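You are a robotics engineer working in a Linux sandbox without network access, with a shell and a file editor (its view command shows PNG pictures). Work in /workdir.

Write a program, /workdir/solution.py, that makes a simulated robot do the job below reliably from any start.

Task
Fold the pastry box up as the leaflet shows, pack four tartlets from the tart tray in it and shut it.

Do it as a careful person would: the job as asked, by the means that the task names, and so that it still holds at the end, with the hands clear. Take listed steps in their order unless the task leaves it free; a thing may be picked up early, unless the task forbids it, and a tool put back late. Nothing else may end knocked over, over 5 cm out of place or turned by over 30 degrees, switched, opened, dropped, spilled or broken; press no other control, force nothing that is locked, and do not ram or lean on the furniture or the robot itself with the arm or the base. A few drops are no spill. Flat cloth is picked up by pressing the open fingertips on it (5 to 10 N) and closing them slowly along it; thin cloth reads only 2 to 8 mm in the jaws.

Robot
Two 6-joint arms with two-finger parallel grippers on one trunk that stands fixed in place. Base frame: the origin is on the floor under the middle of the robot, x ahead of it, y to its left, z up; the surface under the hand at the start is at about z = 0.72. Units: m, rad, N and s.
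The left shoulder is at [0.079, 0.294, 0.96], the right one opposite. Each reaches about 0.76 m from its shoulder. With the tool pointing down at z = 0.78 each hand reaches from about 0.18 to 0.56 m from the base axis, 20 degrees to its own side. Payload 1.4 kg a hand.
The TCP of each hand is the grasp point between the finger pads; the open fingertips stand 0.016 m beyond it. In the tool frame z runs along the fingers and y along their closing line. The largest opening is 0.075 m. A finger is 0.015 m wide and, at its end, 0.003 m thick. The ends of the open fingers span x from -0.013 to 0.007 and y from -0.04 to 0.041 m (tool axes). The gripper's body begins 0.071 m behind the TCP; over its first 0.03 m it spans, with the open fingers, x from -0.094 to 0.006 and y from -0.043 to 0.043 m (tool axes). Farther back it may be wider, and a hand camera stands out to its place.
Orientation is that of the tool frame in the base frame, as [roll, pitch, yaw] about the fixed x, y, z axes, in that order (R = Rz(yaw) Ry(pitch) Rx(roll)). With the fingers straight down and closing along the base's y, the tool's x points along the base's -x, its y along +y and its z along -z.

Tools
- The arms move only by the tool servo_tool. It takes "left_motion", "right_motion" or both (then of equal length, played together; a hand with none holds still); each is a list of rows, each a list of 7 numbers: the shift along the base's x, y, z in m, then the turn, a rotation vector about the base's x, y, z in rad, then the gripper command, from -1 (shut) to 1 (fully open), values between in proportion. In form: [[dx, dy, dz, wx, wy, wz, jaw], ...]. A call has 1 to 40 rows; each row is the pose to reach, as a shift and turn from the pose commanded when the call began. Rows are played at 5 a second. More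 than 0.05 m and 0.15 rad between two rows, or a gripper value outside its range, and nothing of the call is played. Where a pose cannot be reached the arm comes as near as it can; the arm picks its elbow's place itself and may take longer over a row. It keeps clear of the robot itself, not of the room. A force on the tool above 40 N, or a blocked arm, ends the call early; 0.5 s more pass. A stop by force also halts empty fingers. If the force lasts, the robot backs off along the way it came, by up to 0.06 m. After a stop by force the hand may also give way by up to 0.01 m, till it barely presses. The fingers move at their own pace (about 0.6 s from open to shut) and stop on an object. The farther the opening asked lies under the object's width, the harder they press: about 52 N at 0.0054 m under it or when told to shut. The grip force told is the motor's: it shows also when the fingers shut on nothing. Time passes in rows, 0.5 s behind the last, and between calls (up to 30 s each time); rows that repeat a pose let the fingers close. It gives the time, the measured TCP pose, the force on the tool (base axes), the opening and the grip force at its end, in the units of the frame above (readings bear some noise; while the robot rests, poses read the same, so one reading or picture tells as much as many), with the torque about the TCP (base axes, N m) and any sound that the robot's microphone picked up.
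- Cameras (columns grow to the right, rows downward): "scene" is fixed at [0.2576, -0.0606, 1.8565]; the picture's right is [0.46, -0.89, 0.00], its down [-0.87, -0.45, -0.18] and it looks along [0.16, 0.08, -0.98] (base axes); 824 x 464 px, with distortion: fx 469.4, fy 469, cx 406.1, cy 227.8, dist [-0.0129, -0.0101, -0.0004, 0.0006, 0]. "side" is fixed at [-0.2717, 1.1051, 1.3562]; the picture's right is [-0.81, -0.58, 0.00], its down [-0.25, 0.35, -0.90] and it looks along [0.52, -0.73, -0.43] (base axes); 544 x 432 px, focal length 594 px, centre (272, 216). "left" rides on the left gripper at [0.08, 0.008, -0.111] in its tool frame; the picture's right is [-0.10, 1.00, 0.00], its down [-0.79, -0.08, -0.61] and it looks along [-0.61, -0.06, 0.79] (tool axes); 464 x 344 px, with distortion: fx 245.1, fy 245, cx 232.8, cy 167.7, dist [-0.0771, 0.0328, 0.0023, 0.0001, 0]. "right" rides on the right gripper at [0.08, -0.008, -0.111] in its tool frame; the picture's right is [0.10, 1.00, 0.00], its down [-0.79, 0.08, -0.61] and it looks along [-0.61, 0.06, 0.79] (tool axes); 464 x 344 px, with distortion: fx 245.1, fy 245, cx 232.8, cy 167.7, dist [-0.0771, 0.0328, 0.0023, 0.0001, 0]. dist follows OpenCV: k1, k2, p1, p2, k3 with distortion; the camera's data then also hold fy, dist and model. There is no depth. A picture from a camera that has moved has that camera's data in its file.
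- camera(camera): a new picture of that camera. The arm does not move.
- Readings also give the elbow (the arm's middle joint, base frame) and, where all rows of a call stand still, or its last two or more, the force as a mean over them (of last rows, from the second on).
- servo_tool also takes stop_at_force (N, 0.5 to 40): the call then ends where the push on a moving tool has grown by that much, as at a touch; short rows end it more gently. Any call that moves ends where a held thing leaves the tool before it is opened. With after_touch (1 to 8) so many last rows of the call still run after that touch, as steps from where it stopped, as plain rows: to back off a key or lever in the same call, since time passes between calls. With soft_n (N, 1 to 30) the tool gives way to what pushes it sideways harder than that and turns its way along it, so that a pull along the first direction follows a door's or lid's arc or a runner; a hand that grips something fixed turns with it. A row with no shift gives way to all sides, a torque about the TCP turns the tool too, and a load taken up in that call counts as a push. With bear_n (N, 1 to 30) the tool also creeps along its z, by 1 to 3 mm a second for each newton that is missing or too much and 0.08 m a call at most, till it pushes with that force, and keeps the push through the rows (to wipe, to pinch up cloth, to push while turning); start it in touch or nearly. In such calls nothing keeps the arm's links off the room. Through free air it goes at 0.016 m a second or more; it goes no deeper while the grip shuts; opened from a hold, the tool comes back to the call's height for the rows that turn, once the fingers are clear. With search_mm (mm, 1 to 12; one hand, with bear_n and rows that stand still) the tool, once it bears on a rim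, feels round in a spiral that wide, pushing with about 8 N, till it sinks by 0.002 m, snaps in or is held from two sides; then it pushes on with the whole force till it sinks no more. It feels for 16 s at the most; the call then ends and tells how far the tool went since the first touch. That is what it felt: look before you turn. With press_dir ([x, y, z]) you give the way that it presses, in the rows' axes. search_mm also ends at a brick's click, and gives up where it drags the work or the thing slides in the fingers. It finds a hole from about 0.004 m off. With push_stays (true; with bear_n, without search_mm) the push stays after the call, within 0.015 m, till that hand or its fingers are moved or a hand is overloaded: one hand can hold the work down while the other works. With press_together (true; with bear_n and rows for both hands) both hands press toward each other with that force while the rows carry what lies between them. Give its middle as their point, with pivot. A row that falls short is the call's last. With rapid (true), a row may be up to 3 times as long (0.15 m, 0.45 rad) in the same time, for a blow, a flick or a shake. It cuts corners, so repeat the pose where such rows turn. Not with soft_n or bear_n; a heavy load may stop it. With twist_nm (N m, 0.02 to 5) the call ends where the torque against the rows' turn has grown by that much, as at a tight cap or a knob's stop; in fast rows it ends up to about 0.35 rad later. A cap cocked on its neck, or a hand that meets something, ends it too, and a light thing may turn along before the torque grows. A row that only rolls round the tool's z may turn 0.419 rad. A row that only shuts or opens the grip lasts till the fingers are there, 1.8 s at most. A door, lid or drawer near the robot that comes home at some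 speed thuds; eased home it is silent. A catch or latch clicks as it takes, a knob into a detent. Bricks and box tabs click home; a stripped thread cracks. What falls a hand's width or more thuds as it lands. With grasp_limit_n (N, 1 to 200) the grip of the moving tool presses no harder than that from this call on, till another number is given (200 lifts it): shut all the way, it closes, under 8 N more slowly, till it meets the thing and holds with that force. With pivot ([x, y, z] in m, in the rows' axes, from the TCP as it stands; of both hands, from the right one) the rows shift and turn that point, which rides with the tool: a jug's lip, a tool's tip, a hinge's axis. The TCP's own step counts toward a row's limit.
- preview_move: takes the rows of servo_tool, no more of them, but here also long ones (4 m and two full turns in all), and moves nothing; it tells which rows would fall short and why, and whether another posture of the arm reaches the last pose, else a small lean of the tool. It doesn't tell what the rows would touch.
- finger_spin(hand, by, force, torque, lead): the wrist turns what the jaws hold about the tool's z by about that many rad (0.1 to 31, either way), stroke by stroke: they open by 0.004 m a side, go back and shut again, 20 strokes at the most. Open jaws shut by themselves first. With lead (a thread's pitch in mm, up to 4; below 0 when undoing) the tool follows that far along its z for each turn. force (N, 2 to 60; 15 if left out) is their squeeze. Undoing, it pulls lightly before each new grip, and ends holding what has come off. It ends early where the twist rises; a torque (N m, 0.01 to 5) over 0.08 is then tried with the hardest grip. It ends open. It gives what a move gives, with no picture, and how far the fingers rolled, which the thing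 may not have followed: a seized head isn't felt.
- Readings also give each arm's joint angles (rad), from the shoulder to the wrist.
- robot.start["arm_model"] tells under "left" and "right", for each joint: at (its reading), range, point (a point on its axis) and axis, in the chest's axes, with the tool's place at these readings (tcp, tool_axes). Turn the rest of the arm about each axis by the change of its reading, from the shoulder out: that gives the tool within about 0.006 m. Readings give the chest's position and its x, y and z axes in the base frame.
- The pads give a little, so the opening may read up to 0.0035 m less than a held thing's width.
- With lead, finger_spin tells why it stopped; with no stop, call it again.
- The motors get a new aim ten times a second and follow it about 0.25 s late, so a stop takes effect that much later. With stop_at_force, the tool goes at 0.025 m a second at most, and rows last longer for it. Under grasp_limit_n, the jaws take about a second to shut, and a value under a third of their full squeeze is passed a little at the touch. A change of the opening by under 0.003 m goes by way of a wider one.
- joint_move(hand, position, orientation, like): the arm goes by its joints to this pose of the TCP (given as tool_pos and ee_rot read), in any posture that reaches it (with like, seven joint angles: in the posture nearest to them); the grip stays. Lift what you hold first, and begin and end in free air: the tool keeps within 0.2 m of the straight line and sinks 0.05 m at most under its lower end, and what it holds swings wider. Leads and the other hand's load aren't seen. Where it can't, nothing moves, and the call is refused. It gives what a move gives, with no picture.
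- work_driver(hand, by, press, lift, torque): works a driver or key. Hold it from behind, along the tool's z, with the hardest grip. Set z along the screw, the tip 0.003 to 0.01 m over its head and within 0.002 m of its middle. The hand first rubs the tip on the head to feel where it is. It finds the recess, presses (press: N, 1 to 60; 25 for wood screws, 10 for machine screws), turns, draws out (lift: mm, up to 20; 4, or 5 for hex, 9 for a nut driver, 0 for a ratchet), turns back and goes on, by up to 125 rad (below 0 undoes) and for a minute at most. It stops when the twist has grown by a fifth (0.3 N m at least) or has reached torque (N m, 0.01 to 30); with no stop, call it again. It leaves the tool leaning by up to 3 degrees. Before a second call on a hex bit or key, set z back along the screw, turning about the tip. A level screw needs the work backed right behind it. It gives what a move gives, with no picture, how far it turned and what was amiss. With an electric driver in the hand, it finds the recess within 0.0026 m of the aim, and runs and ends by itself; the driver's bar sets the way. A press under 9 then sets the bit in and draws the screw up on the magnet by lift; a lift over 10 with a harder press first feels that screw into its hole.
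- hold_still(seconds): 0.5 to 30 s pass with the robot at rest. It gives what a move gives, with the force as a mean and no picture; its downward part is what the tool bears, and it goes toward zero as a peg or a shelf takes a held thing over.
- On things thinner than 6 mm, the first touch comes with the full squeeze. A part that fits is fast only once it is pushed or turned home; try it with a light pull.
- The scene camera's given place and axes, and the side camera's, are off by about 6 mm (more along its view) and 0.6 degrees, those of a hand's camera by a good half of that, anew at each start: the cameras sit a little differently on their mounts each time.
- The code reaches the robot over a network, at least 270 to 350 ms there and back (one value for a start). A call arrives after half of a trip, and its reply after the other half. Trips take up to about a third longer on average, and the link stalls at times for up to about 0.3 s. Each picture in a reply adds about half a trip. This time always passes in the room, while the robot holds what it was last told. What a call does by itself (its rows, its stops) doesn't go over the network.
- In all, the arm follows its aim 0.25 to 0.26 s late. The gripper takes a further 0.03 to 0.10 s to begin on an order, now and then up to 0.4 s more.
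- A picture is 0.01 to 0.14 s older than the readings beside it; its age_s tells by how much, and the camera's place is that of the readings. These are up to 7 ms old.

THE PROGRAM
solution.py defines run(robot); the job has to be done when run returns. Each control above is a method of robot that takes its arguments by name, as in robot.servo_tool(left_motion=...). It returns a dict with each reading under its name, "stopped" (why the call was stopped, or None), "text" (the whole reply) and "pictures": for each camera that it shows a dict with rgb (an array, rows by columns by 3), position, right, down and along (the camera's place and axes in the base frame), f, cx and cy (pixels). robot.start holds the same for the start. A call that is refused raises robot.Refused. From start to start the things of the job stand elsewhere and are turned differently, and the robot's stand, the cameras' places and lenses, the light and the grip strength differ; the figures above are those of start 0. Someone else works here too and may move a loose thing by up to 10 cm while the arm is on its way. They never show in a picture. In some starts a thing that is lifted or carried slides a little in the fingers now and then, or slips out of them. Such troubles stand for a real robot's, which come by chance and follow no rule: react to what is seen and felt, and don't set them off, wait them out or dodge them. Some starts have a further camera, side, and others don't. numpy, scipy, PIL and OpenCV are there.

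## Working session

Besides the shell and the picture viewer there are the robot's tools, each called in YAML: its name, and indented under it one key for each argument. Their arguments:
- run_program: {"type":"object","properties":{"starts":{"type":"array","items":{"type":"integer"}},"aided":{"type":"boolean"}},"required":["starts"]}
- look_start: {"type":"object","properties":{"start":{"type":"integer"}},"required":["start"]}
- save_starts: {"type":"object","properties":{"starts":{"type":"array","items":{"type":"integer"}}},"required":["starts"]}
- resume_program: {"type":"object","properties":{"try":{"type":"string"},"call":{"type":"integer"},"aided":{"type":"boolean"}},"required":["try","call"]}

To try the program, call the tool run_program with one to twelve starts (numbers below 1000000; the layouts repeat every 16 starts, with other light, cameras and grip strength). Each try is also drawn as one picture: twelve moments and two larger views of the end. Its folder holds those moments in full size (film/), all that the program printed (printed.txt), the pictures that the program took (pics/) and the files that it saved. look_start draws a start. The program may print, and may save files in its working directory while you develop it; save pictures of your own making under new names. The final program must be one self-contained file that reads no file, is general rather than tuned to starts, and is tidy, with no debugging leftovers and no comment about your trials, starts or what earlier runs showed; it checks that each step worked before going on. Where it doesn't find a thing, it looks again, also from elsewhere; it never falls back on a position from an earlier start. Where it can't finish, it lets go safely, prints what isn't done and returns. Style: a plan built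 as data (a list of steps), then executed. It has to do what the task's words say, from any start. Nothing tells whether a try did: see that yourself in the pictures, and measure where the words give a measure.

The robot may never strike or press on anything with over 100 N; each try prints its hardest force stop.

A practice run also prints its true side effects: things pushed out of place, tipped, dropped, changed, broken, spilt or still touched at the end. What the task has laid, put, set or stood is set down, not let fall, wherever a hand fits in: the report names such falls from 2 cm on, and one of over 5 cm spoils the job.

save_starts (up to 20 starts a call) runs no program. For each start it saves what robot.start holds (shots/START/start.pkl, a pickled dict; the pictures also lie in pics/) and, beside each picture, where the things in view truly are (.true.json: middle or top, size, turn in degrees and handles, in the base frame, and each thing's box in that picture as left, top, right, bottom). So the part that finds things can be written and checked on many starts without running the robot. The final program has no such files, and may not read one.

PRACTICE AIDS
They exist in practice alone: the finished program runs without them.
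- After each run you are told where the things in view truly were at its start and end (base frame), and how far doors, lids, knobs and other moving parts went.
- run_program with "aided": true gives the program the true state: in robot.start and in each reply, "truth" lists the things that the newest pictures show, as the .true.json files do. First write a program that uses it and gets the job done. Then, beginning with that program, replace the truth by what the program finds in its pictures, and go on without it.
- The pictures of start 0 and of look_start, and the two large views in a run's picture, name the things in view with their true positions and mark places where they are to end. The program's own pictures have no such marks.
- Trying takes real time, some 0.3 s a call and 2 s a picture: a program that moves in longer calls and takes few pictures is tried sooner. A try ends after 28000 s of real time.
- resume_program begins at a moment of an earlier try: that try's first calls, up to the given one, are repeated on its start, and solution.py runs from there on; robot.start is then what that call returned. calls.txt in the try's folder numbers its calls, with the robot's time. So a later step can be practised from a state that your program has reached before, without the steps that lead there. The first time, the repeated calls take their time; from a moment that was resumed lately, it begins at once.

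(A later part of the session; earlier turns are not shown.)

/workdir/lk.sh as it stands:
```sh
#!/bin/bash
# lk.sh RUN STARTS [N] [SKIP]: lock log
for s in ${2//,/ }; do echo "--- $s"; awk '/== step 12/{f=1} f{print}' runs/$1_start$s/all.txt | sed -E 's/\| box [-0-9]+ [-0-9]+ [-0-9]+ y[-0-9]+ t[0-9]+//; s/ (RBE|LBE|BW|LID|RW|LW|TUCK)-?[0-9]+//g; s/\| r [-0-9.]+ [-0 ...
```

```bash
cd /workdir; ./lk.sh 104 67 75; python3 t25.py 104
```

```text
--- 67
== step 12 tip_over ['FW'] call 194 t491 RS81 LS80 RFE86 LFE78 FW33 
choose left 125 20 0 -15 1 slack 4
196 see 0.89 RS81 LS80 RFE86 LFE78 FW33 
200 around | l 0.0 -121.3 21.6 F 2 -2 0 w30.1 RS81 LS80 RFE86 LFE78 FW33 
201 clamped | l 0.0 -118.7 25.2 F -4 4 2 w2.5 g51 RS81 LS80 RFE86 LFE78 FW37 WT10 IW4 
202 half | l 0.6 -125.4 4.2 F -0 -3 7 w2.5 g51 RS81 LS80 RFE86 LFE78 FW5 WT79 IW6 
203 turned | l 0.9 -120.8 14.2 F -2 1 16 w2.5 g52 RS81 LS80 RFE86 LFE78 FW22 WT94 IW11 
204 held | l 1.0 -121.0 14.2 F -2 1 14 w2.5 g52 RS81 LS80 RFE86 LFE78 FW22 WT96 IW9 
205 back | l -0.5 -119.7 18.5 F -3 1 -0 w2.4 g52 RS81 LS80 RFE86 LFE78 FW23 WT71 IW3 
207 see 0.85 FW=20~4 WT=59~10 IW=3~10 RS81 LS80 RFE86 LFE78 FW24 WT55 IW1 
choose left 193 30 -74 slack 20
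209 see 0.86 RS81 LS80 RFE86 LFE78 FW24 WT55 IW1 
210 pinned | l -3.7 42.2 -2.8 F 0 -0 26 w0.0 g35 RS81 LS80 RFE86 LFE78 FW24 WT55 
choose right 180 10 slack 5
212 see 0.71 RS81 LS80 RFE86 LFE78 FW24 WT55 IW1 
215 aim -126 8 has 0 -125 9 F 0 0 1 w61.7 RS81 LS80 RFE86 LFE78 FW24 WT55 IW1 
219 aim -107 23 has -1 -108 22 F -0 -1 -2 w61.9 RS81 LS80 RFE86 LFE78 FW46 WT55 IW1 
221 aim -91 31 has -2 -91 31 F 1 -3 -3 w61.9 g3 RS81 LS78 RFE88 LFE91 FW85 WT54 IW1 
225 aim -87 29 has 0 -84 33 F -2 -8 1 w61.3 RS74 LS72 RFE142 LFE136 FW100 WT51 IW1 
229 aim -87 29 has 0 -84 34 F -1 -7 4 w33.0 RS73 LS70 RFE138 LFE129 FW100 WT51 IW1 
231 aim -85 29 has -0 -84 30 F -1 -5 6 w33.1 RS72 LS69 RFE144 LFE138 FW102 WT57 IW1 
232 rolled has 1 -90 42 F -2 -6 12 w32.8 RS71 LS72 RFE144 LFE144 FW102 WT61 IW6 
233 press 8 has 0 -88 45 F 1 -2 15 w33.0 RS72 LS73 RFE146 LFE146 FW102 WT62 IW6 
234 press 11 has -0 -88 45 F -1 -5 18 w32.9 RS73 LS74 RFE148 LFE147 FW102 WT63 IW7 
236 aim -85 29 has -1 -84 28 F 0 -4 3 w33.6 g2 RS73 LS73 RFE141 LFE141 FW100 WT65 IW3 
237 rolled has 0 -90 41 F -1 -5 13 w32.8 RS74 LS74 RFE144 LFE144 FW101 WT64 IW4 
238 press 8 has 0 -89 44 F -2 -6 17 w32.9 RS74 LS74 RFE145 LFE145 FW101 WT65 IW6 
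239 press 11 has 0 -89 43 F -1 -3 18 w32.8 RS75 LS75 RFE146 LFE146 FW101 WT66 IW6 
240 press 14 has 0 -89 43 F -1 -6 20 w32.8 RS76 LS76 RFE148 LFE148 FW100 WT66 IW7 
244 aim -85 29 has -0 -85 27 F -1 -3 -0 w33.4 g2 RS75 LS75 RFE138 LFE138 FW99 WT67 IW3 
245 rolled has 2 -90 41 F -1 -3 12 w33.2 RS76 LS76 RFE138 LFE138 FW99 WT66 IW5 
246 press 8 has 2 -89 44 F -1 -4 13 w32.7 RS76 LS76 RFE139 LFE139 FW99 WT66 IW6 
247 press 12 has 2 -89 43 F -1 -5 18 w32.7 RS77 LS77 RFE140 LFE140 FW98 WT67 IW8 
248 press 16 has 1 -89 43 F -0 -4 20 w32.6 RS78 LS77 RFE141 LFE142 FW98 WT67 IW8 
249 press 19 has 2 -89 42 F -1 -5 24 w32.8 RS78 LS78 RFE142 LFE143 FW98 WT68 IW9 
250 press 22 has 1 -90 41 F 0 -6 27 w32.8 RS79 LS79 RFE144 LFE144 FW98 WT69 IW9 
252 see 0.86 LFE=74~13 FW=57~4 WT=51~7 IW=9~10 RS79 LS78 RFE88 LFE87 FW60 WT56 IW1 
 !! 252 roll the inner wall over the ears and lock it failed: the tabs did not click
256 found 0.91 scene 388 175 -12 
choose left 0 slack 39
258 see 0.91 LFE=75~13 WT=42~6 IW=23~7 RS79 LS78 RFE88 LFE87 FW60 WT56 IW1 
choose left 192 30 -75 slack 20
260 see 0.84 LFE=75~13 WT=42~6 IW=23~6 RS79 LS78 RFE88 LFE87 FW60 WT56 IW1 
261 pinned | l -3.4 41.8 -2.1 F 0 -1 24 w0.0 g38 RS79 LS78 RFE88 LFE87 FW60 WT56 IW1 
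choose right 180 20 slack 11
263 see 0.63 LFE=75~13 WT=42~6 IW=22~6 RS79 LS78 RFE88 LFE87 FW60 WT56 IW1 
265 aim -113 26 has 0 -112 27 F -1 -1 1 w62.2 RS79 LS78 RFE88 LFE87 FW60 WT56 IW1 
267 aim -99 29 has 0 -100 28 F -1 -3 0 w62.1 RS79 LS78 RFE88 LFE87 FW67 WT56 IW1 
269 aim -91 31 has -0 -93 30 F -0 -4 1 w62.2 RS79 LS78 RFE88 LFE88 FW83 WT55 IW1 
273 aim -87 29 has 0 -86 31 F -2 -12 8 w61.8 RS78 LS77 RFE128 LFE124 FW96 WT50 IW1 
277 aim -87 29 has 1 -85 32 F -1 -7 6 w33.0 RS77 LS74 RFE134 LFE124 FW97 WT50 IW1 
278 aim -86 29 has -0 -85 29 F -1 -9 6 w33.0 RS74 LS73 RFE148 LFE140 FW101 WT64 IW2 
279 rolled has 1 -90 43 F -1 -3 14 w32.6 RS74 LS74 RFE145 LFE144 FW101 WT64 IW5 
280 press 8 has 2 -89 45 F -2 -5 18 w32.2 RS74 LS75 RFE146 LFE146 FW101 WT65 IW6 
281 press 11 has 1 -89 45 F -0 -3 20 w32.2 RS75 LS75 RFE148 LFE147 FW101 WT66 IW7 
285 aim -86 29 has 2 -85 28 F 0 -3 2 w33.2 g2 RS74 LS74 RFE143 LFE143 FW100 WT68 IW3 
286 rolled has 2 -91 42 F -1 -5 14 w32.7 RS76 LS76 RFE145 LFE145 FW100 WT68 IW4 
287 press 8 has 2 -89 45 F -1 -5 16 w32.3 RS76 LS76 RFE146 LFE146 FW100 WT67 IW6 
288 press 11 has 2 -89 44 F -1 -4 20 w32.2 RS76 LS76 RFE147 LFE147 FW100 WT68 IW6 
289 press 14 has 1 -90 43 F -1 -4 22 w32.2 RS77 LS77 RFE148 LFE148 FW100 WT68 IW7 
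293 aim -86 29 has 1 -85 29 F -2 -6 5 w33.3 g2 RS76 LS75 RFE138 LFE137 FW98 WT67 IW3 
294 rolled has 2 -92 43 F -1 -6 15 w32.6 RS76 LS76 RFE140 LFE139 FW99 WT67 IW5 
295 press 8 has 2 -90 46 F -2 -6 16 w32.4 RS76 LS76 RFE141 LFE140 FW99 WT67 IW6 
296 press 12 has 2 -91 45 F -0 -5 20 w32.4 RS77 LS77 RFE142 LFE142 FW99 WT68 IW7 
297 press 16 has 1 -91 44 F -1 -5 25 w32.4 RS78 LS78 RFE143 LFE143 FW99 WT68 IW8 
298 press 19 has 1 -93 42 F -2 -5 27 w32.3 RS78 LS78 RFE144 LFE144 FW98 WT69 IW8 
299 press 22 has -0 -95 37 F -1 -5 29 w32.3 RS79 LS78 RFE145 LFE146 FW98 WT70 IW8 
301 see 0.95 LFE=75~13 FW=58~3 WT=51~7 IW=9~9 RS78 LS78 RFE89 LFE88 FW60 WT56 IW1 
 !! 301 roll the inner wall over the ears and lock it failed: the tabs did not click
305 found 0.89 scene 389 177 -12 
choose left 0 slack 39
307 see 0.89 LFE=76~13 RS78 LS78 RFE89 LFE88 FW60 WT56 IW1 
choose left 192 30 -75 slack 20
309 see 0.82 LFE=76~13 RS78 LS78 RFE89 LFE88 FW60 WT56 IW1 
310 pinned | l -3.6 40.9 -2.2 F -1 -1 24 w0.0 g40 RS78 LS78 RFE89 LFE88 FW60 WT56 IW1 
104_64 WT58 IW1 FW19 | up FW50 R80 L79 | tip FW33 | e145,133 p8 OK left 125 10 0 -15 1 slack 4 pk101/8
104_64 WT69 IW1 FW20 | up FW82 R78 L74 | tip FW98 | e146,143 p22 JAM left 125 0 0 -15 1 slack 5 pk118/5
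104_64 WT69 IW1 FW58 | up FW82 R82 L80 | tip FW96 | e144,138 p22 JAM 
104_64 WT69 IW1 FW58 | up FW81 R84 L80 | tip FW93 | e120,106 p8 OK 
104_65 WT55 IW1 FW23 | up FW83 R83 L79 | tip FW94 | e127,112 p8 OK left 125 20 0 -15 1 slack 4 pk96/8
104_66 WT62 IW1 FW18 | up FW74 R84 L77 | tip FW91 | e118,106 p8 OK left 125 20 0 -15 1 slack 4 pk106/6
104_67 WT55 IW1 FW24 | up FW85 R81 L78 | tip FW100 | e148,148 p22 JAM left 125 20 0 -15 1 slack 4 pk96/9
104_67 WT56 IW1 FW60 | up FW83 R79 L78 | tip FW96 | e148,148 p22 JAM 
104_67 WT56 IW1 FW59 | up FW83 R78 L78 | tip FW97 | e150,150 p22 JAM 
104_67 WT56 IW1 FW60 | up FW84 R80 L80 | tip FW100 | e170,170 p0 OK 
104_68 WT61 IW1 FW24 | up FW85 R81 L78 | tip FW96 | e131,131 p22 JAM left 125 20 0 -15 1 slack 3 pk105/5
104_68 WT61 IW1 FW55 | up FW81 R86 L81 | tip FW91 | e101,103 p11 OK 
104_69 WT53 IW1 FW31 | up FW85 R82 L79 | tip FW93 | e131,121 p14 OK left 125 20 0 -15 1 slack 4 pk92/7
104_71 WT66 IW1 FW18 | up FW79 R84 L78 | tip FW92 | e110,104 p11 OK left 125 20 0 -15 1 slack 4 pk112/3
104_72 WT1 IW59 FW9 | up FW79 R82 L68 | tip FW85 | e102,94 p14 OK right 110 20 -10 0 -1 slack -4
104_72 WT60 IW28 FW24 | up FW84 R81 L70 | tip FW96 | e141,118 p14 OK left 125 0 0 -15 1 slack 4 pk104/20
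104_73 WT68 IW1 FW16 | up FW48 R80 L78 | tip FW32 | e80,77 p0 JAM left 125 20 0 -15 1 slack 4 pk117/8
104_73 WT68 IW1 FW18 | up FW48 R80 L77 | tip FW32 | e81,77 p0 JAM left 125 0 0 -15 1 slack 4 pk104/8
104_73 WT69 IW1 FW18 | up FW48 R80 L76 | tip FW35 | e89,88 p0 OK left 125 0 0 -15 1 slack 4 pk117/5
104_74 WT63 IW1 FW18 | up FW85 R80 L78 | tip FW95 | e126,120 p12 OK left 125 20 0 -15 1 slack 5 pk108/7
104_77 WT60 IW1 FW20 | up FW85 R82 L77 | tip FW94 | e133,115 p8 OK left 125 20 0 -15 1 slack 1 pk103/7
104_79 WT53 IW1 FW28 | up FW83 R82 L78 | tip FW95 | e138,126 p22 OK left 125 20 0 -15 1 slack 4 pk92/8
```

```bash
cd /workdir; lk(){ ./lk.sh 104 $1 200 | grep -E '^---|aim -(9|8)|rolled|press|squeezed|slid|!!' | sed -E 's/ (RS|LS)/ \1/; s/ F / F/' | head -$2 | cut -c1-105; }; lk 66 12; lk 71 12; lk 74 16; lk 79 26; lk 69 18; lk 68 32
```

```text
--- 66
 !! tray moved -1 -7
210 aim -91 31 has 0 -94 27 F1 -6 0 w62.3 g2 RS84 LS77 RFE86 LFE85 FW74 WT62 IW1 
214 aim -87 29 has 1 -85 29 F2 -6 -0 w62.6 RS83 LS78 RFE96 LFE102 FW91 WT55 IW1 
218 aim -87 29 has 1 -85 32 F0 -5 1 w33.1 RS83 LS78 RFE97 LFE102 FW91 WT55 IW1 
222 aim -86 29 has -0 -85 33 F-1 -10 8 w33.1 RS82 LS79 RFE118 LFE106 FW93 WT59 IW7 
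223 rolled has -0 -92 42 F-2 -8 12 w32.5 RS82 LS81 RFE111 LFE105 FW93 WT58 IW31 
224 press 8 has -1 -91 43 F-2 -5 14 w32.6 RS82 LS82 RFE109 LFE106 FW92 WT61 IW31 
225 press 11 has -1 -91 42 F0 -5 17 w32.4 RS84 LS83 RFE109 LFE106 FW92 WT63 IW31 
226 aim -86 29 has 1 -86 28 F-0 -4 3 w33.3 g2 RS85 LS84 RFE101 LFE101 FW91 WT69 IW16 
227 rolled has 1 -90 34 F-1 -6 10 w32.6 RS85 LS85 RFE99 LFE100 FW91 WT68 IW38 
228 press 8 has -2 -88 6 F0 0 4 w33.1 RS90 LS91 RFE92 LFE93 FW90 WT98 IW40 
--- 71
210 aim -91 31 has 0 -90 32 F0 -5 -2 w62.4 g2 RS84 LS78 RFE88 LFE87 FW79 WT65 IW1 
214 aim -87 29 has 1 -84 33 F3 -4 1 w62.0 RS84 LS79 RFE109 LFE104 FW92 WT59 IW1 
218 aim -87 29 has 1 -85 32 F0 -4 1 w33.4 RS84 LS79 RFE95 LFE100 FW90 WT59 IW1 
220 aim -86 29 has -0 -85 30 F-0 -5 2 w33.1 RS84 LS80 RFE106 LFE104 FW92 WT61 IW6 
221 rolled has -2 -92 38 F-2 -5 10 w33.0 RS83 LS82 RFE110 LFE104 FW92 WT61 IW29 
222 press 8 has -1 -92 39 F-0 -4 12 w32.8 RS83 LS83 RFE107 LFE104 FW92 WT65 IW28 
223 press 11 has -2 -92 38 F0 -3 15 w32.8 RS84 LS84 RFE107 LFE104 FW92 WT66 IW30 
227 aim -86 29 has -0 -87 28 F2 -1 -2 w33.4 RS85 LS85 RFE89 LFE90 FW86 WT68 IW14 
228 rolled has -2 -95 25 F1 1 5 w33.4 RS90 LS90 RFE90 LFE90 FW87 WT97 IW25 
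 !! 229 stopped in row 4 (right hand): the held thing left the tool; the commanded pose is now the
230 press 8 has -1 -89 26 F1 2 2 w25.9 g4 RS90 LS90 RFE89 LFE89 FW88 WT98 IW32 
--- 74
215 aim -91 31 has 1 -91 29 F-0 -7 -1 w62.4 g3 RS80 LS78 RFE92 LFE93 FW85 WT61 IW1 
217 aim -87 29 has 1 -86 29 F1 -11 2 w62.2 RS80 LS78 RFE126 LFE117 FW95 WT57 IW1 
220 aim -87 29 has 0 -85 30 F1 -8 2 w32.9 RS80 LS77 RFE126 LFE116 FW95 WT57 IW1 
224 aim -86 29 has -0 -86 31 F-1 -8 4 w33.0 g3 RS80 LS78 RFE122 LFE115 FW94 WT63 IW2 
225 rolled has -2 -90 44 F-0 -7 7 w32.2 RS79 LS79 RFE121 LFE118 FW94 WT65 IW9 
226 press 8 has -2 -90 44 F-0 -3 10 w32.4 RS80 LS80 RFE119 LFE119 FW94 WT66 IW11 
227 press 11 has -2 -91 43 F2 -2 13 w32.4 RS81 LS81 RFE120 LFE120 FW94 WT67 IW13 
229 aim -86 29 has -0 -87 30 F-0 -4 1 w32.8 RS82 LS82 RFE107 LFE107 FW92 WT67 IW2 
230 rolled has -2 -92 42 F-0 -3 9 w32.7 RS82 LS82 RFE107 LFE107 FW92 WT67 IW14 
231 press 8 has -2 -92 42 F-1 -4 10 w32.8 RS83 LS83 RFE107 LFE107 FW92 WT67 IW23 
232 press 11 has -2 -92 40 F1 -2 12 w32.8 RS84 LS84 RFE107 LFE107 FW92 WT68 IW24 
233 press 14 has -3 -92 38 F-0 -3 15 w32.8 RS85 LS85 RFE106 LFE106 FW92 WT68 IW28 
234 aim -86 29 has -0 -88 29 F1 -4 -0 w33.2 RS86 LS84 RFE95 LFE98 FW91 WT66 IW12 
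235 rolled has -2 -94 27 F-0 -2 5 w32.8 RS90 LS90 RFE94 LFE94 FW90 WT96 IW22 
 !! 236 stopped in row 4 (right hand): the held thing left the tool; the commanded pose is now the
--- 79
219 aim -91 31 has -0 -92 30 F-0 -7 -1 w62.3 g3 RS82 LS78 RFE88 LFE88 FW83 WT52 IW1 
221 aim -87 29 has 0 -86 30 F-2 -13 7 w62.1 RS81 LS78 RFE136 LFE118 FW95 WT49 IW1 
225 aim -87 29 has 0 -85 31 F1 -7 3 w32.8 RS81 LS76 RFE138 LFE119 FW95 WT49 IW1 
229 aim -86 29 has -1 -85 31 F-2 -9 5 w32.8 RS80 LS76 RFE135 LFE120 FW95 WT63 IW4 
230 rolled has -0 -92 45 F-0 -7 11 w32.1 RS79 LS78 RFE131 LFE123 FW96 WT64 IW9 
231 press 8 has -0 -92 46 F-1 -4 12 w32.1 RS79 LS79 RFE126 LFE125 FW95 WT66 IW10 
232 press 11 has -1 -92 44 F-0 -3 15 w32.0 RS79 LS80 RFE127 LFE126 FW95 WT67 IW11 
236 aim -86 29 has 0 -86 31 F-2 -7 2 w33.0 g2 RS80 LS80 RFE112 LFE111 FW93 WT65 IW3 
237 rolled has 0 -93 44 F-2 -7 12 w32.4 RS81 LS82 RFE113 LFE113 FW93 WT66 IW14 
238 press 8 has -0 -93 45 F-0 -4 14 w32.4 RS82 LS82 RFE114 LFE113 FW93 WT68 IW16 
239 press 11 has -1 -93 43 F-0 -4 16 w32.3 RS84 LS84 RFE114 LFE113 FW92 WT68 IW22 
240 press 14 has -1 -93 41 F0 -3 19 w32.3 RS84 LS84 RFE114 LFE113 FW92 WT69 IW22 
241 aim -86 29 has 0 -87 29 F0 -5 4 w32.9 g2 RS85 LS85 RFE100 LFE100 FW91 WT68 IW12 
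242 rolled has -0 -92 24 F-1 -4 5 w32.5 RS91 LS91 RFE95 LFE95 FW91 WT98 IW24 
243 press 8 has -0 -89 18 F-0 -1 7 w24.5 RS91 LS91 RFE93 LFE93 FW91 WT98 IW47 
244 press 8 has -0 -88 17 F0 -1 12 w19.1 g25 RS89 LS89 RFE90 LFE90 FW90 WT91 IW64 
245 press 8 has -0 -88 17 F0 -1 12 w18.8 g24 RS89 LS89 RFE90 LFE90 FW90 WT91 IW65 
246 press 12 has -0 -88 16 F-1 -4 15 w18.8 g24 RS89 LS89 RFE90 LFE90 FW90 WT90 IW66 
247 press 16 has -0 -88 16 F-0 -4 19 w18.7 g22 RS89 LS89 RFE90 LFE90 FW91 WT89 IW68 
248 press 19 has -0 -89 16 F-0 -2 22 w18.6 g22 RS89 LS89 RFE90 LFE90 FW91 WT88 IW68 
249 press 22 has -1 -89 14 F-2 -2 25 w18.8 g22 RS89 LS89 RFE90 LFE90 FW91 WT88 IW69 
250 squeezed F2 0 5 w8.7 g37 RS88 LS87 RFE90 LFE90 FW90 WT69 IW111 
252 squeezed F0 -0 0 w13.5 g9 RS88 LS87 RFE90 LFE91 FW90 WT72 IW98 
253 slid F-0 -0 15 w13.3 g8 RS88 LS87 RFE90 LFE90 FW90 WT72 IW98 
255 squeezed F0 -0 1 w13.0 g12 RS88 LS87 RFE90 LFE92 FW90 WT72 IW97 
--- 69
219 aim -91 31 has 0 -92 30 F-1 -7 -2 w62.3 g2 RS82 LS79 RFE88 LFE90 FW85 WT52 IW1 
221 aim -87 29 has 0 -87 30 F2 -10 4 w62.0 RS81 LS79 RFE120 LFE110 FW93 WT49 IW1 
225 aim -87 29 has -0 -85 31 F0 -10 4 w33.6 RS81 LS78 RFE131 LFE120 FW95 WT49 IW1 
227 aim -86 29 has -0 -85 30 F1 -7 2 w33.6 g2 RS80 LS78 RFE129 LFE118 FW95 WT65 IW2 
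228 rolled has -2 -90 43 F-1 -6 7 w33.5 RS80 LS79 RFE125 LFE119 FW95 WT65 IW10 
229 press 8 has -1 -90 43 F-1 -3 10 w33.6 RS80 LS80 RFE122 LFE120 FW94 WT67 IW11 
230 press 11 has -2 -90 42 F1 -4 12 w33.6 RS81 LS81 RFE122 LFE121 FW94 WT68 IW12 
234 aim -86 29 has -0 -87 32 F-1 -9 5 w33.7 RS81 LS81 RFE105 LFE105 FW92 WT62 IW3 
235 rolled has -1 -92 38 F-1 -5 10 w33.1 RS82 LS82 RFE104 LFE104 FW92 WT61 IW29 
236 press 8 has -1 -92 39 F-0 -4 13 w33.0 RS82 LS82 RFE104 LFE104 FW92 WT62 IW31 
237 press 11 has -2 -93 35 F1 -2 14 w33.0 RS83 LS83 RFE102 LFE102 FW92 WT60 IW44 
 !! 238 stopped in row 4 (right hand): the force on the tool passed its limit at 40 N (the reading
239 press 14 has -4 -95 6 F3 3 -1 w32.7 RS88 LS87 RFE89 LFE89 FW86 WT77 IW62 
240 squeezed F-3 -4 2 w8.8 g37 RS88 LS88 RFE90 LFE90 FW90 WT70 IW111 
242 squeezed F1 1 -0 w9.0 g13 RS88 LS88 RFE90 LFE90 FW90 WT70 IW110 
243 slid F0 -0 13 w9.1 g12 RS88 LS88 RFE90 LFE90 FW90 WT76 IW104 
245 squeezed F-1 -1 -1 w9.3 g14 RS88 LS88 RFE90 LFE90 FW90 WT77 IW104 
--- 68
219 aim -91 31 has -1 -90 31 F-1 -5 1 w62.6 g2 RS81 LS78 RFE91 LFE93 FW85 WT60 IW1 
223 aim -87 29 has 1 -84 32 F1 -6 2 w62.0 RS78 LS73 RFE131 LFE118 FW96 WT56 IW1 
227 aim -87 29 has 0 -85 33 F-2 -5 2 w33.3 RS77 LS73 RFE125 LFE116 FW96 WT56 IW1 
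228 aim -86 29 has -0 -86 30 F-1 -8 5 w33.4 RS77 LS75 RFE130 LFE121 FW96 WT59 IW6 
229 rolled has 1 -92 45 F-0 -5 11 w33.1 RS77 LS77 RFE128 LFE125 FW97 WT62 IW9 
230 press 8 has 1 -91 47 F1 -4 14 w33.1 RS77 LS78 RFE128 LFE127 FW96 WT64 IW10 
231 press 11 has 0 -91 46 F-1 -4 18 w33.1 RS78 LS78 RFE129 LFE128 FW96 WT65 IW11 
232 aim -86 29 has -0 -86 27 F-0 -8 5 w33.8 g2 RS79 LS79 RFE128 LFE128 FW95 WT70 IW4 
233 rolled has 1 -91 43 F-0 -5 10 w33.0 RS79 LS79 RFE129 LFE129 FW95 WT70 IW7 
234 press 8 has 1 -90 45 F-0 -4 14 w32.7 RS80 LS80 RFE130 LFE130 FW95 WT70 IW8 
235 press 11 has 1 -91 44 F-0 -4 17 w32.7 RS81 LS81 RFE130 LFE130 FW95 WT70 IW10 
236 press 14 has 1 -91 43 F-1 -5 20 w32.6 RS82 LS81 RFE131 LFE131 FW95 WT71 IW10 
237 aim -86 29 has 1 -86 28 F0 -5 3 w33.7 g2 RS82 LS81 RFE123 LFE121 FW94 WT74 IW3 
238 rolled has 1 -92 42 F-1 -4 12 w33.2 RS82 LS82 RFE123 LFE122 FW94 WT72 IW9 
239 press 8 has 1 -91 44 F1 -4 14 w32.8 RS83 LS83 RFE123 LFE122 FW93 WT72 IW11 
240 press 12 has 1 -91 43 F1 -4 18 w32.8 RS83 LS84 RFE124 LFE122 FW93 WT73 IW13 
241 press 16 has 1 -92 41 F-0 -4 22 w32.7 RS84 LS84 RFE124 LFE123 FW93 WT73 IW14 
242 press 19 has 1 -92 41 F0 -5 24 w32.7 RS85 LS85 RFE124 LFE123 FW92 WT75 IW15 
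243 press 22 has -0 -93 39 F-1 -4 27 w32.7 RS86 LS86 RFE125 LFE124 FW92 WT76 IW15 
 !! 245 roll the inner wall over the ears and lock it failed: the tabs did not click
261 aim -91 31 has 1 -92 30 F-2 -4 0 w62.2 RS86 LS81 RFE88 LFE87 FW81 WT61 IW1 
265 aim -87 29 has 1 -86 31 F-0 -10 4 w62.0 RS86 LS82 RFE92 LFE98 FW91 WT57 IW1 
266 aim -87 29 has 1 -86 29 F0 -6 2 w33.4 RS86 LS82 RFE92 LFE98 FW91 WT57 IW1 
269 aim -87 29 has -1 -87 28 F2 -1 -1 w33.9 RS86 LS85 RFE101 LFE103 FW91 WT77 IW4 
270 rolled has -1 -91 36 F-2 -6 7 w33.4 RS88 LS88 RFE100 LFE102 FW91 WT82 IW13 
271 press 8 has -1 -91 37 F-0 -3 9 w33.2 RS88 LS89 RFE100 LFE101 FW91 WT83 IW18 
272 press 11 has -1 -91 6 F1 1 4 w33.5 RS91 LS91 RFE93 LFE92 FW90 WT98 IW42 
273 squeezed F1 1 -1 w8.5 g37 RS88 LS88 RFE90 LFE90 FW90 WT72 IW109 
275 squeezed F0 -1 0 w9.1 g19 RS88 LS88 RFE90 LFE90 FW90 WT80 IW100 
 !! 276 heard: click, click
276 slid F1 -1 19 w9.1 g20 RS88 LS88 RFE90 LFE90 FW90 WT80 IW100 heard: click, click
```

```bash
cd /workdir; grep -n "class Cell" core.py; sed -n '/^class Cell/,$p' core.py
```

```text
586:class Cell:
class Cell:
    """The robot and what is known of the room. Poses are true ones, in the box frame."""

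    def __init__(self, robot):
        self.robot, self.reply, self.belief, self.clicks = robot, robot.start, Belief(), 0
        self.aim = {hand: self.reading(hand) for hand in HANDS}
        self.mounts = {hand: inverse(self.aim[hand]) @ View(hand, robot.start["pictures"][hand]).pose
                       for hand in HANDS if hand in robot.start["pictures"]}
        self.trim = {hand: np.zeros(6) for hand in HANDS}
        self.goal = {hand: None for hand in HANDS}
        self.jaw = {hand: min(75.0, self.opening(hand)) for hand in HANDS}

    def note(self, reply):
        self.reply = {**self.reply, **reply}
        self.clicks += "click" in reply["text"]

    def wait(self, seconds):
        self.note(self.robot.hold_still(seconds=seconds))

    def reading(self, hand):
        T = shift(*1000 * np.array(self.reply[hand + "_tool_pos"]))
        T[:3, :3] = Rotation.from_euler("xyz", self.reply[hand + "_ee_rot"]).as_matrix()
        return T

    def opening(self, hand):
        return 1000 * self.reply[hand + "_gripper_width"]

    def force(self, hand):
        return np.array(self.reply[hand + "_contact_force"]) @ self.belief.box()[:3, :3]

    def pose(self, hand):
        return inverse(self.belief.box()) @ self.belief.true(hand, self.reading(hand))

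    def command(self, hand, leg):
        box = self.belief.box()
        read = pushing(hand, self.belief.read(hand, box @ leg.pose), box[:3, :3] @ leg.push, leg.point)
        T = turn(*self.trim[hand][3:]) @ read
        T[:3, 3] = read[:3, 3] + self.trim[hand][:3]
        return T

    def move(self, speed=150, **paths):
        """Play the hands' paths together, leg by leg. Returns whether they ran to their ends."""
        options = {key: paths.pop(key) for key in list(paths) if key not in HANDS}
        rows = {hand: [] for hand in paths}
        last = {hand: (self.aim[hand], self.jaw[hand]) for hand in paths}
        for i in range(max(map(len, paths.values()))):
            ends = {}
            for hand, path in paths.items():
                leg = path[min(i, len(path) - 1)]
                leg = self.goal[hand] = Leg(*leg) if isinstance(leg, tuple) else Leg(leg)
                ends[hand] = self.command(hand, leg), last[hand][1] if leg.jaw is None else leg.jaw
            count = 1 + int(max(max(np.linalg.norm((ends[h][0] - last[h][0])[:3, 3]) * 5 / speed,
                                    np.linalg.norm(turn_between(last[h][0], ends[h][0])) / min(8, 2 + speed / 12))
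                                for h in paths))
            for hand in paths:
                (A, a), (B, b) = last[hand], ends[hand]
                rows[hand] += [(between(A, B, k / count), a + (b - a) * k / count) for k in range(1, count + 1)]
            last = ends
        for first in range(0, len(rows[hand]), 40):
            if not self.play({hand: rows[hand][first:first + 40] for hand in rows}, options):
                return False
        return True

    def play(self, rows, options):
        motions = {hand + "_motion": [[*map(float, (T - self.aim[hand])[:3, 3] / 1000),
                                       *map(float, np.radians(turn_between(self.aim[hand], T))),
                                       float(np.clip(jaw / 37.5 - 1, -1, 1))] for T, jaw in rows[hand]]
                   for hand in rows}
        self.note(self.robot.servo_tool(**motions, **options))
        done = not self.reply["stopped"] and "out of reach" not in self.reply["text"]
        if "out of reach" in self.reply["text"]: print("  !! reach", [l for l in self.reply["text"].split("\n") if "out of reach" in l][0][:260])  # DEV
        for hand in rows:
            self.aim[hand], self.jaw[hand] = rows[hand][-1]
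        for hand in () if done else HANDS if self.reply["stopped"] else rows:
            self.aim[hand], self.trim[hand] = self.reading(hand), np.zeros(6)
        return done

    def lag(self, hand):
        """How far the tool falls short of its goal: shift and turn in the room's axes."""
        want, has = self.belief.read(hand, self.belief.box() @ self.goal[hand].pose), self.reading(hand)
        return np.r_[(want - has)[:3, 3], turn_between(has, want)]

    def settle(self, *hands, within=1.2, limit=12):
        """Trim the commands of hands in free air till they are at their goals."""
        for _ in range(3):
            off = [h for h in hands if np.linalg.norm(self.lag(h)[:3]) > within or np.linalg.norm(self.lag(h)[3:]) > 1.5]
            if not off:
                return
            for hand in off:
                self.trim[hand] = np.clip(self.trim[hand] + self.lag(hand), -limit, limit)
            self.move(**{hand: [self.goal[hand]] for hand in off})

    def view(self, camera):
        """A new picture; it is taken again if the hand was still on its way."""
        for again in (True, False):
            self.note(self.robot.camera(camera=camera))
            view = View(camera, self.reply["pictures"][camera])
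            if camera in HANDS:
                view.tool = view.pose @ inverse(self.mounts[camera])
            if view.tool is None or not again or np.linalg.norm((view.tool - self.reading(camera))[:3, 3]) < 4:
                return view
            self.wait(0.5)
```

```bash
cd /workdir; sed -n '/== step 3/,/== step 4/p' runs/104_start73/all.txt | sed -E 's/ +/ /g' | cut -c1-170 | head -40; echo; sed -n '/== step 5/,/== step 6/p' runs/104_start77/all.txt | sed -E 's/ +/ /g' | cut -c1-170 | head; echo; sed -n '/== step 19/,$p' runs/103_start57/all.txt | sed -E 's/ +/ /g; s/ (RBE|LBE|RFE|LFE|RS|LS|FW|WT|IW)-?[0-9]+//g' | cut -c1-190 | sed -n '1,60p'
```

```text
== step 3 calibrate ['right'] call 41 t98 | box -1 1 1 y1 t0 
choose left 90 20 slack 15
43 see 1.00 | box 4 -5 1 y1 t0 
47 closed | l 98.9 109.9 -0.7 F -1 0 21 w46.7 g10 | box 4 -3 2 y1 t0 
48 rolled | l 101.2 96.4 18.9 F -0 -0 14 w37.0 g10 | box 4 -3 2 y1 t0 RBE52 
51 see 0.96 RBE=23~2 | box 2 -6 1 y0 t0 RBE24 
choose left 0 58 -1 5 slack 5
53 see 0.89 | box 5 -6 1 y0 t0 RBE24 
57 clamped | l 103.7 94.6 15.6 F 1 -0 0 w0.0 g43 | box -2 -45 2 y-3 t0 RBE18 
choose left 0 slack 24
60 see 0.41 RS=-0~15 RBE=30~15 | box -2 -45 2 y-3 t0 RBE18 
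 !! 60 raise the right side failed: the box is not where it was
62 found 0.76 scene 411 114 7 | box 0 -0 2 y1 t0 
choose left 0 slack 31
64 see 0.92 | box 2 0 2 y1 t0 RBE18 
choose left left 0 slack 39
66 see 0.84 | box 3 -1 2 y1 t0 RBE18 
67 dragged | l 11.5 72.0 1.9 F -1 -2 5 w69.7 | box 10 36 1 y2 t0 RBE18 
69 see 0.97 | box 3 -4 1 y1 t0 RBE18 
choose left -1 58 -1 4 slack 5
71 see 0.90 | box 7 -4 1 y1 t0 RBE18 
75 clamped | l 103.8 94.5 16.7 F 1 0 -0 w0.2 g40 | box -5 -21 1 y-4 t0 RBE18 
choose left 0 slack 21
78 see 0.94 RS=-2~2 RBE=17~3 | box 4 -5 1 y0 t0 RBE18 
choose left 90 20 slack 15
80 see 0.94 | box 3 -6 1 y0 t0 RBE18 
84 closed | l 98.8 107.9 -0.8 F -1 1 22 w41.9 g11 | box 5 -3 2 y1 t0 RBE18 
85 rolled | l 102.4 95.6 18.8 F -2 1 14 w37.7 g10 | box 4 -2 2 y0 t0 RBE72 
88 see 0.97 RBE=39~1 | box 4 -5 1 y0 t0 RBE40 
choose left -2 58 -1 3 slack 4
90 see 0.95 | box 7 -3 1 y0 t0 RBE40 
94 clamped | l 103.2 90.2 25.2 F 2 1 1 w1.8 g56 | box 12 -16 1 y3 t0 RBE56 
97 turned | l 78.3 86.8 33.6 F -0 -1 2 w1.8 g55 | box 19 -27 2 y6 t0 RS57 RBE51 
choose left 30 58 -1 35 slack 7
99 again | l 91.3 88.5 31.8 F -0 0 2 w2.0 g56 | box 18 -19 1 y2 t0 RS30 RBE56 
101 turned | l 67.9 90.7 23.5 F 1 -1 0 w1.9 g56 | box 20 -18 5 y4 t2 RS86 RBE54 LBE2 BW2 
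choose left 0 slack 12
106 see 0.99 RS=49~2 RBE=40~3 | box 7 -3 2 y1 t0 RS47 RBE40 LBE1 
== step 4 raise_side ['RS', 'RBE'] call 107 t227 | box 7 -3 2 y1 t0 RS47 RBE40 LBE1 

== step 5 raise_side ['LS', 'LBE'] call 125 t255 | box -2 -1 2 y0 t0 RS46 LS46 RBE45 LBE27 
choose left 147 84 -1 15 0 slack 4
127 see 0.81 | box -3 1 2 y1 t0 RS46 LS46 RBE45 LBE27 
128 clamped | l 84.0 -0.4 28.2 F 1 1 6 w2.4 g52 | box -5 -1 1 y1 t0 RS83 LS46 RBE45 LBE27 
130 turned | l 85.0 -4.7 35.4 F -1 1 6 w6.6 g52 | box 9 -4 5 y1 t2 RS112 LS46 RFE-1 RBE34 LBE27 FW2 BW-14 
133 see 0.83 RS=65~2 RBE=0~6 | box -4 -0 2 y1 t0 RS65 LS46 RFE-1 RBE36 LBE27 BW-1 
 !! 133 set the right side upright failed: the fold did not stay
135 found 0.96 scene 395 144 -5 | box -1 -3 2 y1 t0 LBE27 LID1 
choose left 0 slack 32
137 see 0.81 RBE=1~5 | box -3 1 2 y1 t0 RS65 LS46 RFE-1 RBE36 LBE27 BW-1 

== step 19 fold_wing ['LW'] call 445 t1040 | box 3 3 1 y-0 t0 LW90 TUCK-1 
choose left 104 0 0 0 0 299 110 -1 slack 4
447 see 0.80 | box 1 2 1 y-0 t0 LW88 TUCK-1 
452 clamped | l 1.0 247.1 140.1 F -0 -0 -0 w2.0 g56 | box 1 2 1 y-0 t0 RW89 LW88 TUCK-1 
453 turned | l 3.2 229.0 146.1 F -1 1 2 w2.0 g56 | box 2 4 1 y-1 t0 LID2 RW89 LW88 TUCK100 
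457 held | l 1.9 227.6 145.2 F 0 3 4 w2.0 g56 | box 1 3 1 y-0 t0 LID2 RW89 LW88 TUCK101 
458 back | l -0.9 240.7 140.6 F -0 2 3 w2.0 g56 | box 1 4 2 y-0 t0 RW89 LW88 TUCK58 
460 see 0.90 TUCK=60~3 | box 3 1 1 y-0 t0 LW88 TUCK58 
== step 20 fold_tuck [] call 461 t1076 | box 3 1 1 y-0 t0 LW88 TUCK58 
468 holding | r -22.0 -74.7 27.5 F 0 2 11 w9.1 g31 | box 1 19 1 y1 t0 BW42 
== step 21 bring_to_tray [] call 470 t1091 | box -3 8 1 y0 t0 BW41 
choose right 20 slack 21
472 see 0.74 | box 6 -2 1 y0 t0 BW41 
tartlets [] ['685 -201', '612 -227', '536 -236', '463 -262']
choose 311 -289 33 37 40 40 0 0 3 6
476 tart 317 -282 was 311 -289 true 315 -286 13 t0 | r 311.3 -289.5 71.1 F -7 -1 1 w74.4 | box 6 -2 1 y0 t0 RW89 LW88 TUCK58 
481 around | r 324.1 -280.1 18.2 F -0 0 2 w74.4 | box 6 -2 1 y0 t0 RW89 LW88 TUCK58 
482 gripped 314 -278 13 t0 | r 323.3 -279.9 15.3 F 1 -0 1 w50.9 g8 | box 6 -2 1 y0 t0 RW89 LW88 TUCK58 
485 over 33 37 50 t1 | r 35.2 41.1 54.9 F -2 -1 -0 w50.9 g8 | box -37 22 1 y-10 t0 BW41 RW89 
 !! 486 stopped in row 7 (right hand): the held thing left the tool; the commanded pose is now the
489 down -7 42 12 t0 | r 35.1 43.9 15.2 F -0 -0 4 w2.6 g9 | box -52 64 1 y-39 t0 BW38 RW89 
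490 left -28 43 12 t0 | r 24.9 22.2 46.9 F 1 0 -1 w63.7 | box -64 72 1 y-40 t0 BW37 RW89 
choose right 20 slack 22
492 see 0.00 | box -64 72 1 y-40 t0 BW37 RW89 
 !! 492 pack four tartlets failed: the box is not where it was
494 found 0.92 scene 307 160 -40 | box 3 5 1 y0 t0 LID-1 LW87 TUCK58 
choose left 0 slack 41
496 see 0.80 | box 1 4 1 y-0 t0 BW37 
choose left left 0 slack 24
498 see 0.86 | box 1 2 1 y-1 t0 BW37 
499 dragged | l 114.0 -5.5 17.8 F -5 -0 14 w69.5 | box 107 -15 1 y0 t0 BW37 
501 see 0.91 | box 3 3 1 y-0 t0 BW37 
choose right 20 slack 24
504 see 0.82 | box 5 5 1 y0 t0 BW37 
choose right 20 slack 18
tartlets ['53 1'] ['613 -227', '537 -236', '464 -261']
choose 378 -90 -33 37 25 25 0 45 6 6
510 tart 376 -85 was 378 -90 true 379 -84 13 t0 | r 379.7 -89.7 68.2 F -0 -1 2 w75.0 | box 5 5 1 y0 t0 LW87 
515 around | r 378.7 -80.8 18.5 F -0 1 0 w75.0 | box 5 5 1 y0 t0 LW87 
516 gripped 375 -81 13 t0 | r 378.0 -81.6 15.4 F -0 -0 1 w52.2 g6 | box 5 5 1 y0 t0 LW87 
520 over -25 39 47 t1 | r -33.2 37.2 52.4 F -1 -1 -0 w52.2 g6 | box 5 5 1 y0 t0 BW37 LW87 
524 down -25 43 12 t0 | r -36.0 41.3 13.6 F -1 -6 7 w51.7 g6 | box 4 6 1 y0 t0 BW37 LID-1 
525 left -27 41 12 t0 | r -33.4 29.1 45.4 F 1 -2 -2 w64.2 | box 3 4 1 y0 t0 BW37 
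choose right 20 slack 25
527 see 0.89 | box 4 4 1 y0 t0 BW37 
choose right 20 slack 18
tartlets ['54 1', '-30 38'] ['537 -236', '464 -261']
choose 326 -143 -33 -29 0 0 75 -45 5 5
533 tart 320 -146 was 326 -143 true 327 -137 13 t0 | r 327.1 -140.0 68.5 F 3 4 1 w75.0 | box 4 4 1 y0 t0 LW87 
538 around | r 323.1 -147.1 13.6 F 1 0 1 w75.0 | box 4 4 1 y0 t0 LW87 
539 gripped 324 -138 13 t0 | r 321.8 -148.0 12.1 F -1 -1 0 w52.1 g6 | box 4 4 1 y0 t0 LW87 
542 over -32 -22 53 t1 | r -35.2 -30.9 54.0 F -0 -2 -0 w52.1 g6 | box 4 4 1 y0 t0 BW37 
546 down -33 -24 12 t0 | r -35.2 -31.9 11.7 F 0 -4 6 w52.1 g6 | box 4 4 1 y0 t0 BW37 
547 left -35 -22 12 t0 | r -32.6 -34.0 51.2 F -0 -6 1 w64.4 | box 2 6 1 y0 t0 BW37 
choose right 20 slack 26
549 see 0.79 | box 4 5 1 y1 t0 BW37 
choose right 20 slack 18
tartlets ['53 1', '-30 38', '-37 -27'] ['464 -261']
choose 289 -208 27 49 20 20 0 45 6 -4
555 tart 286 -205 was 289 -208 true 291 -202 13 t0 | r 290.8 -205.2 64.9 F 1 1 1 w74.9 | box 4 5 1 y1 t0 LW87 
```

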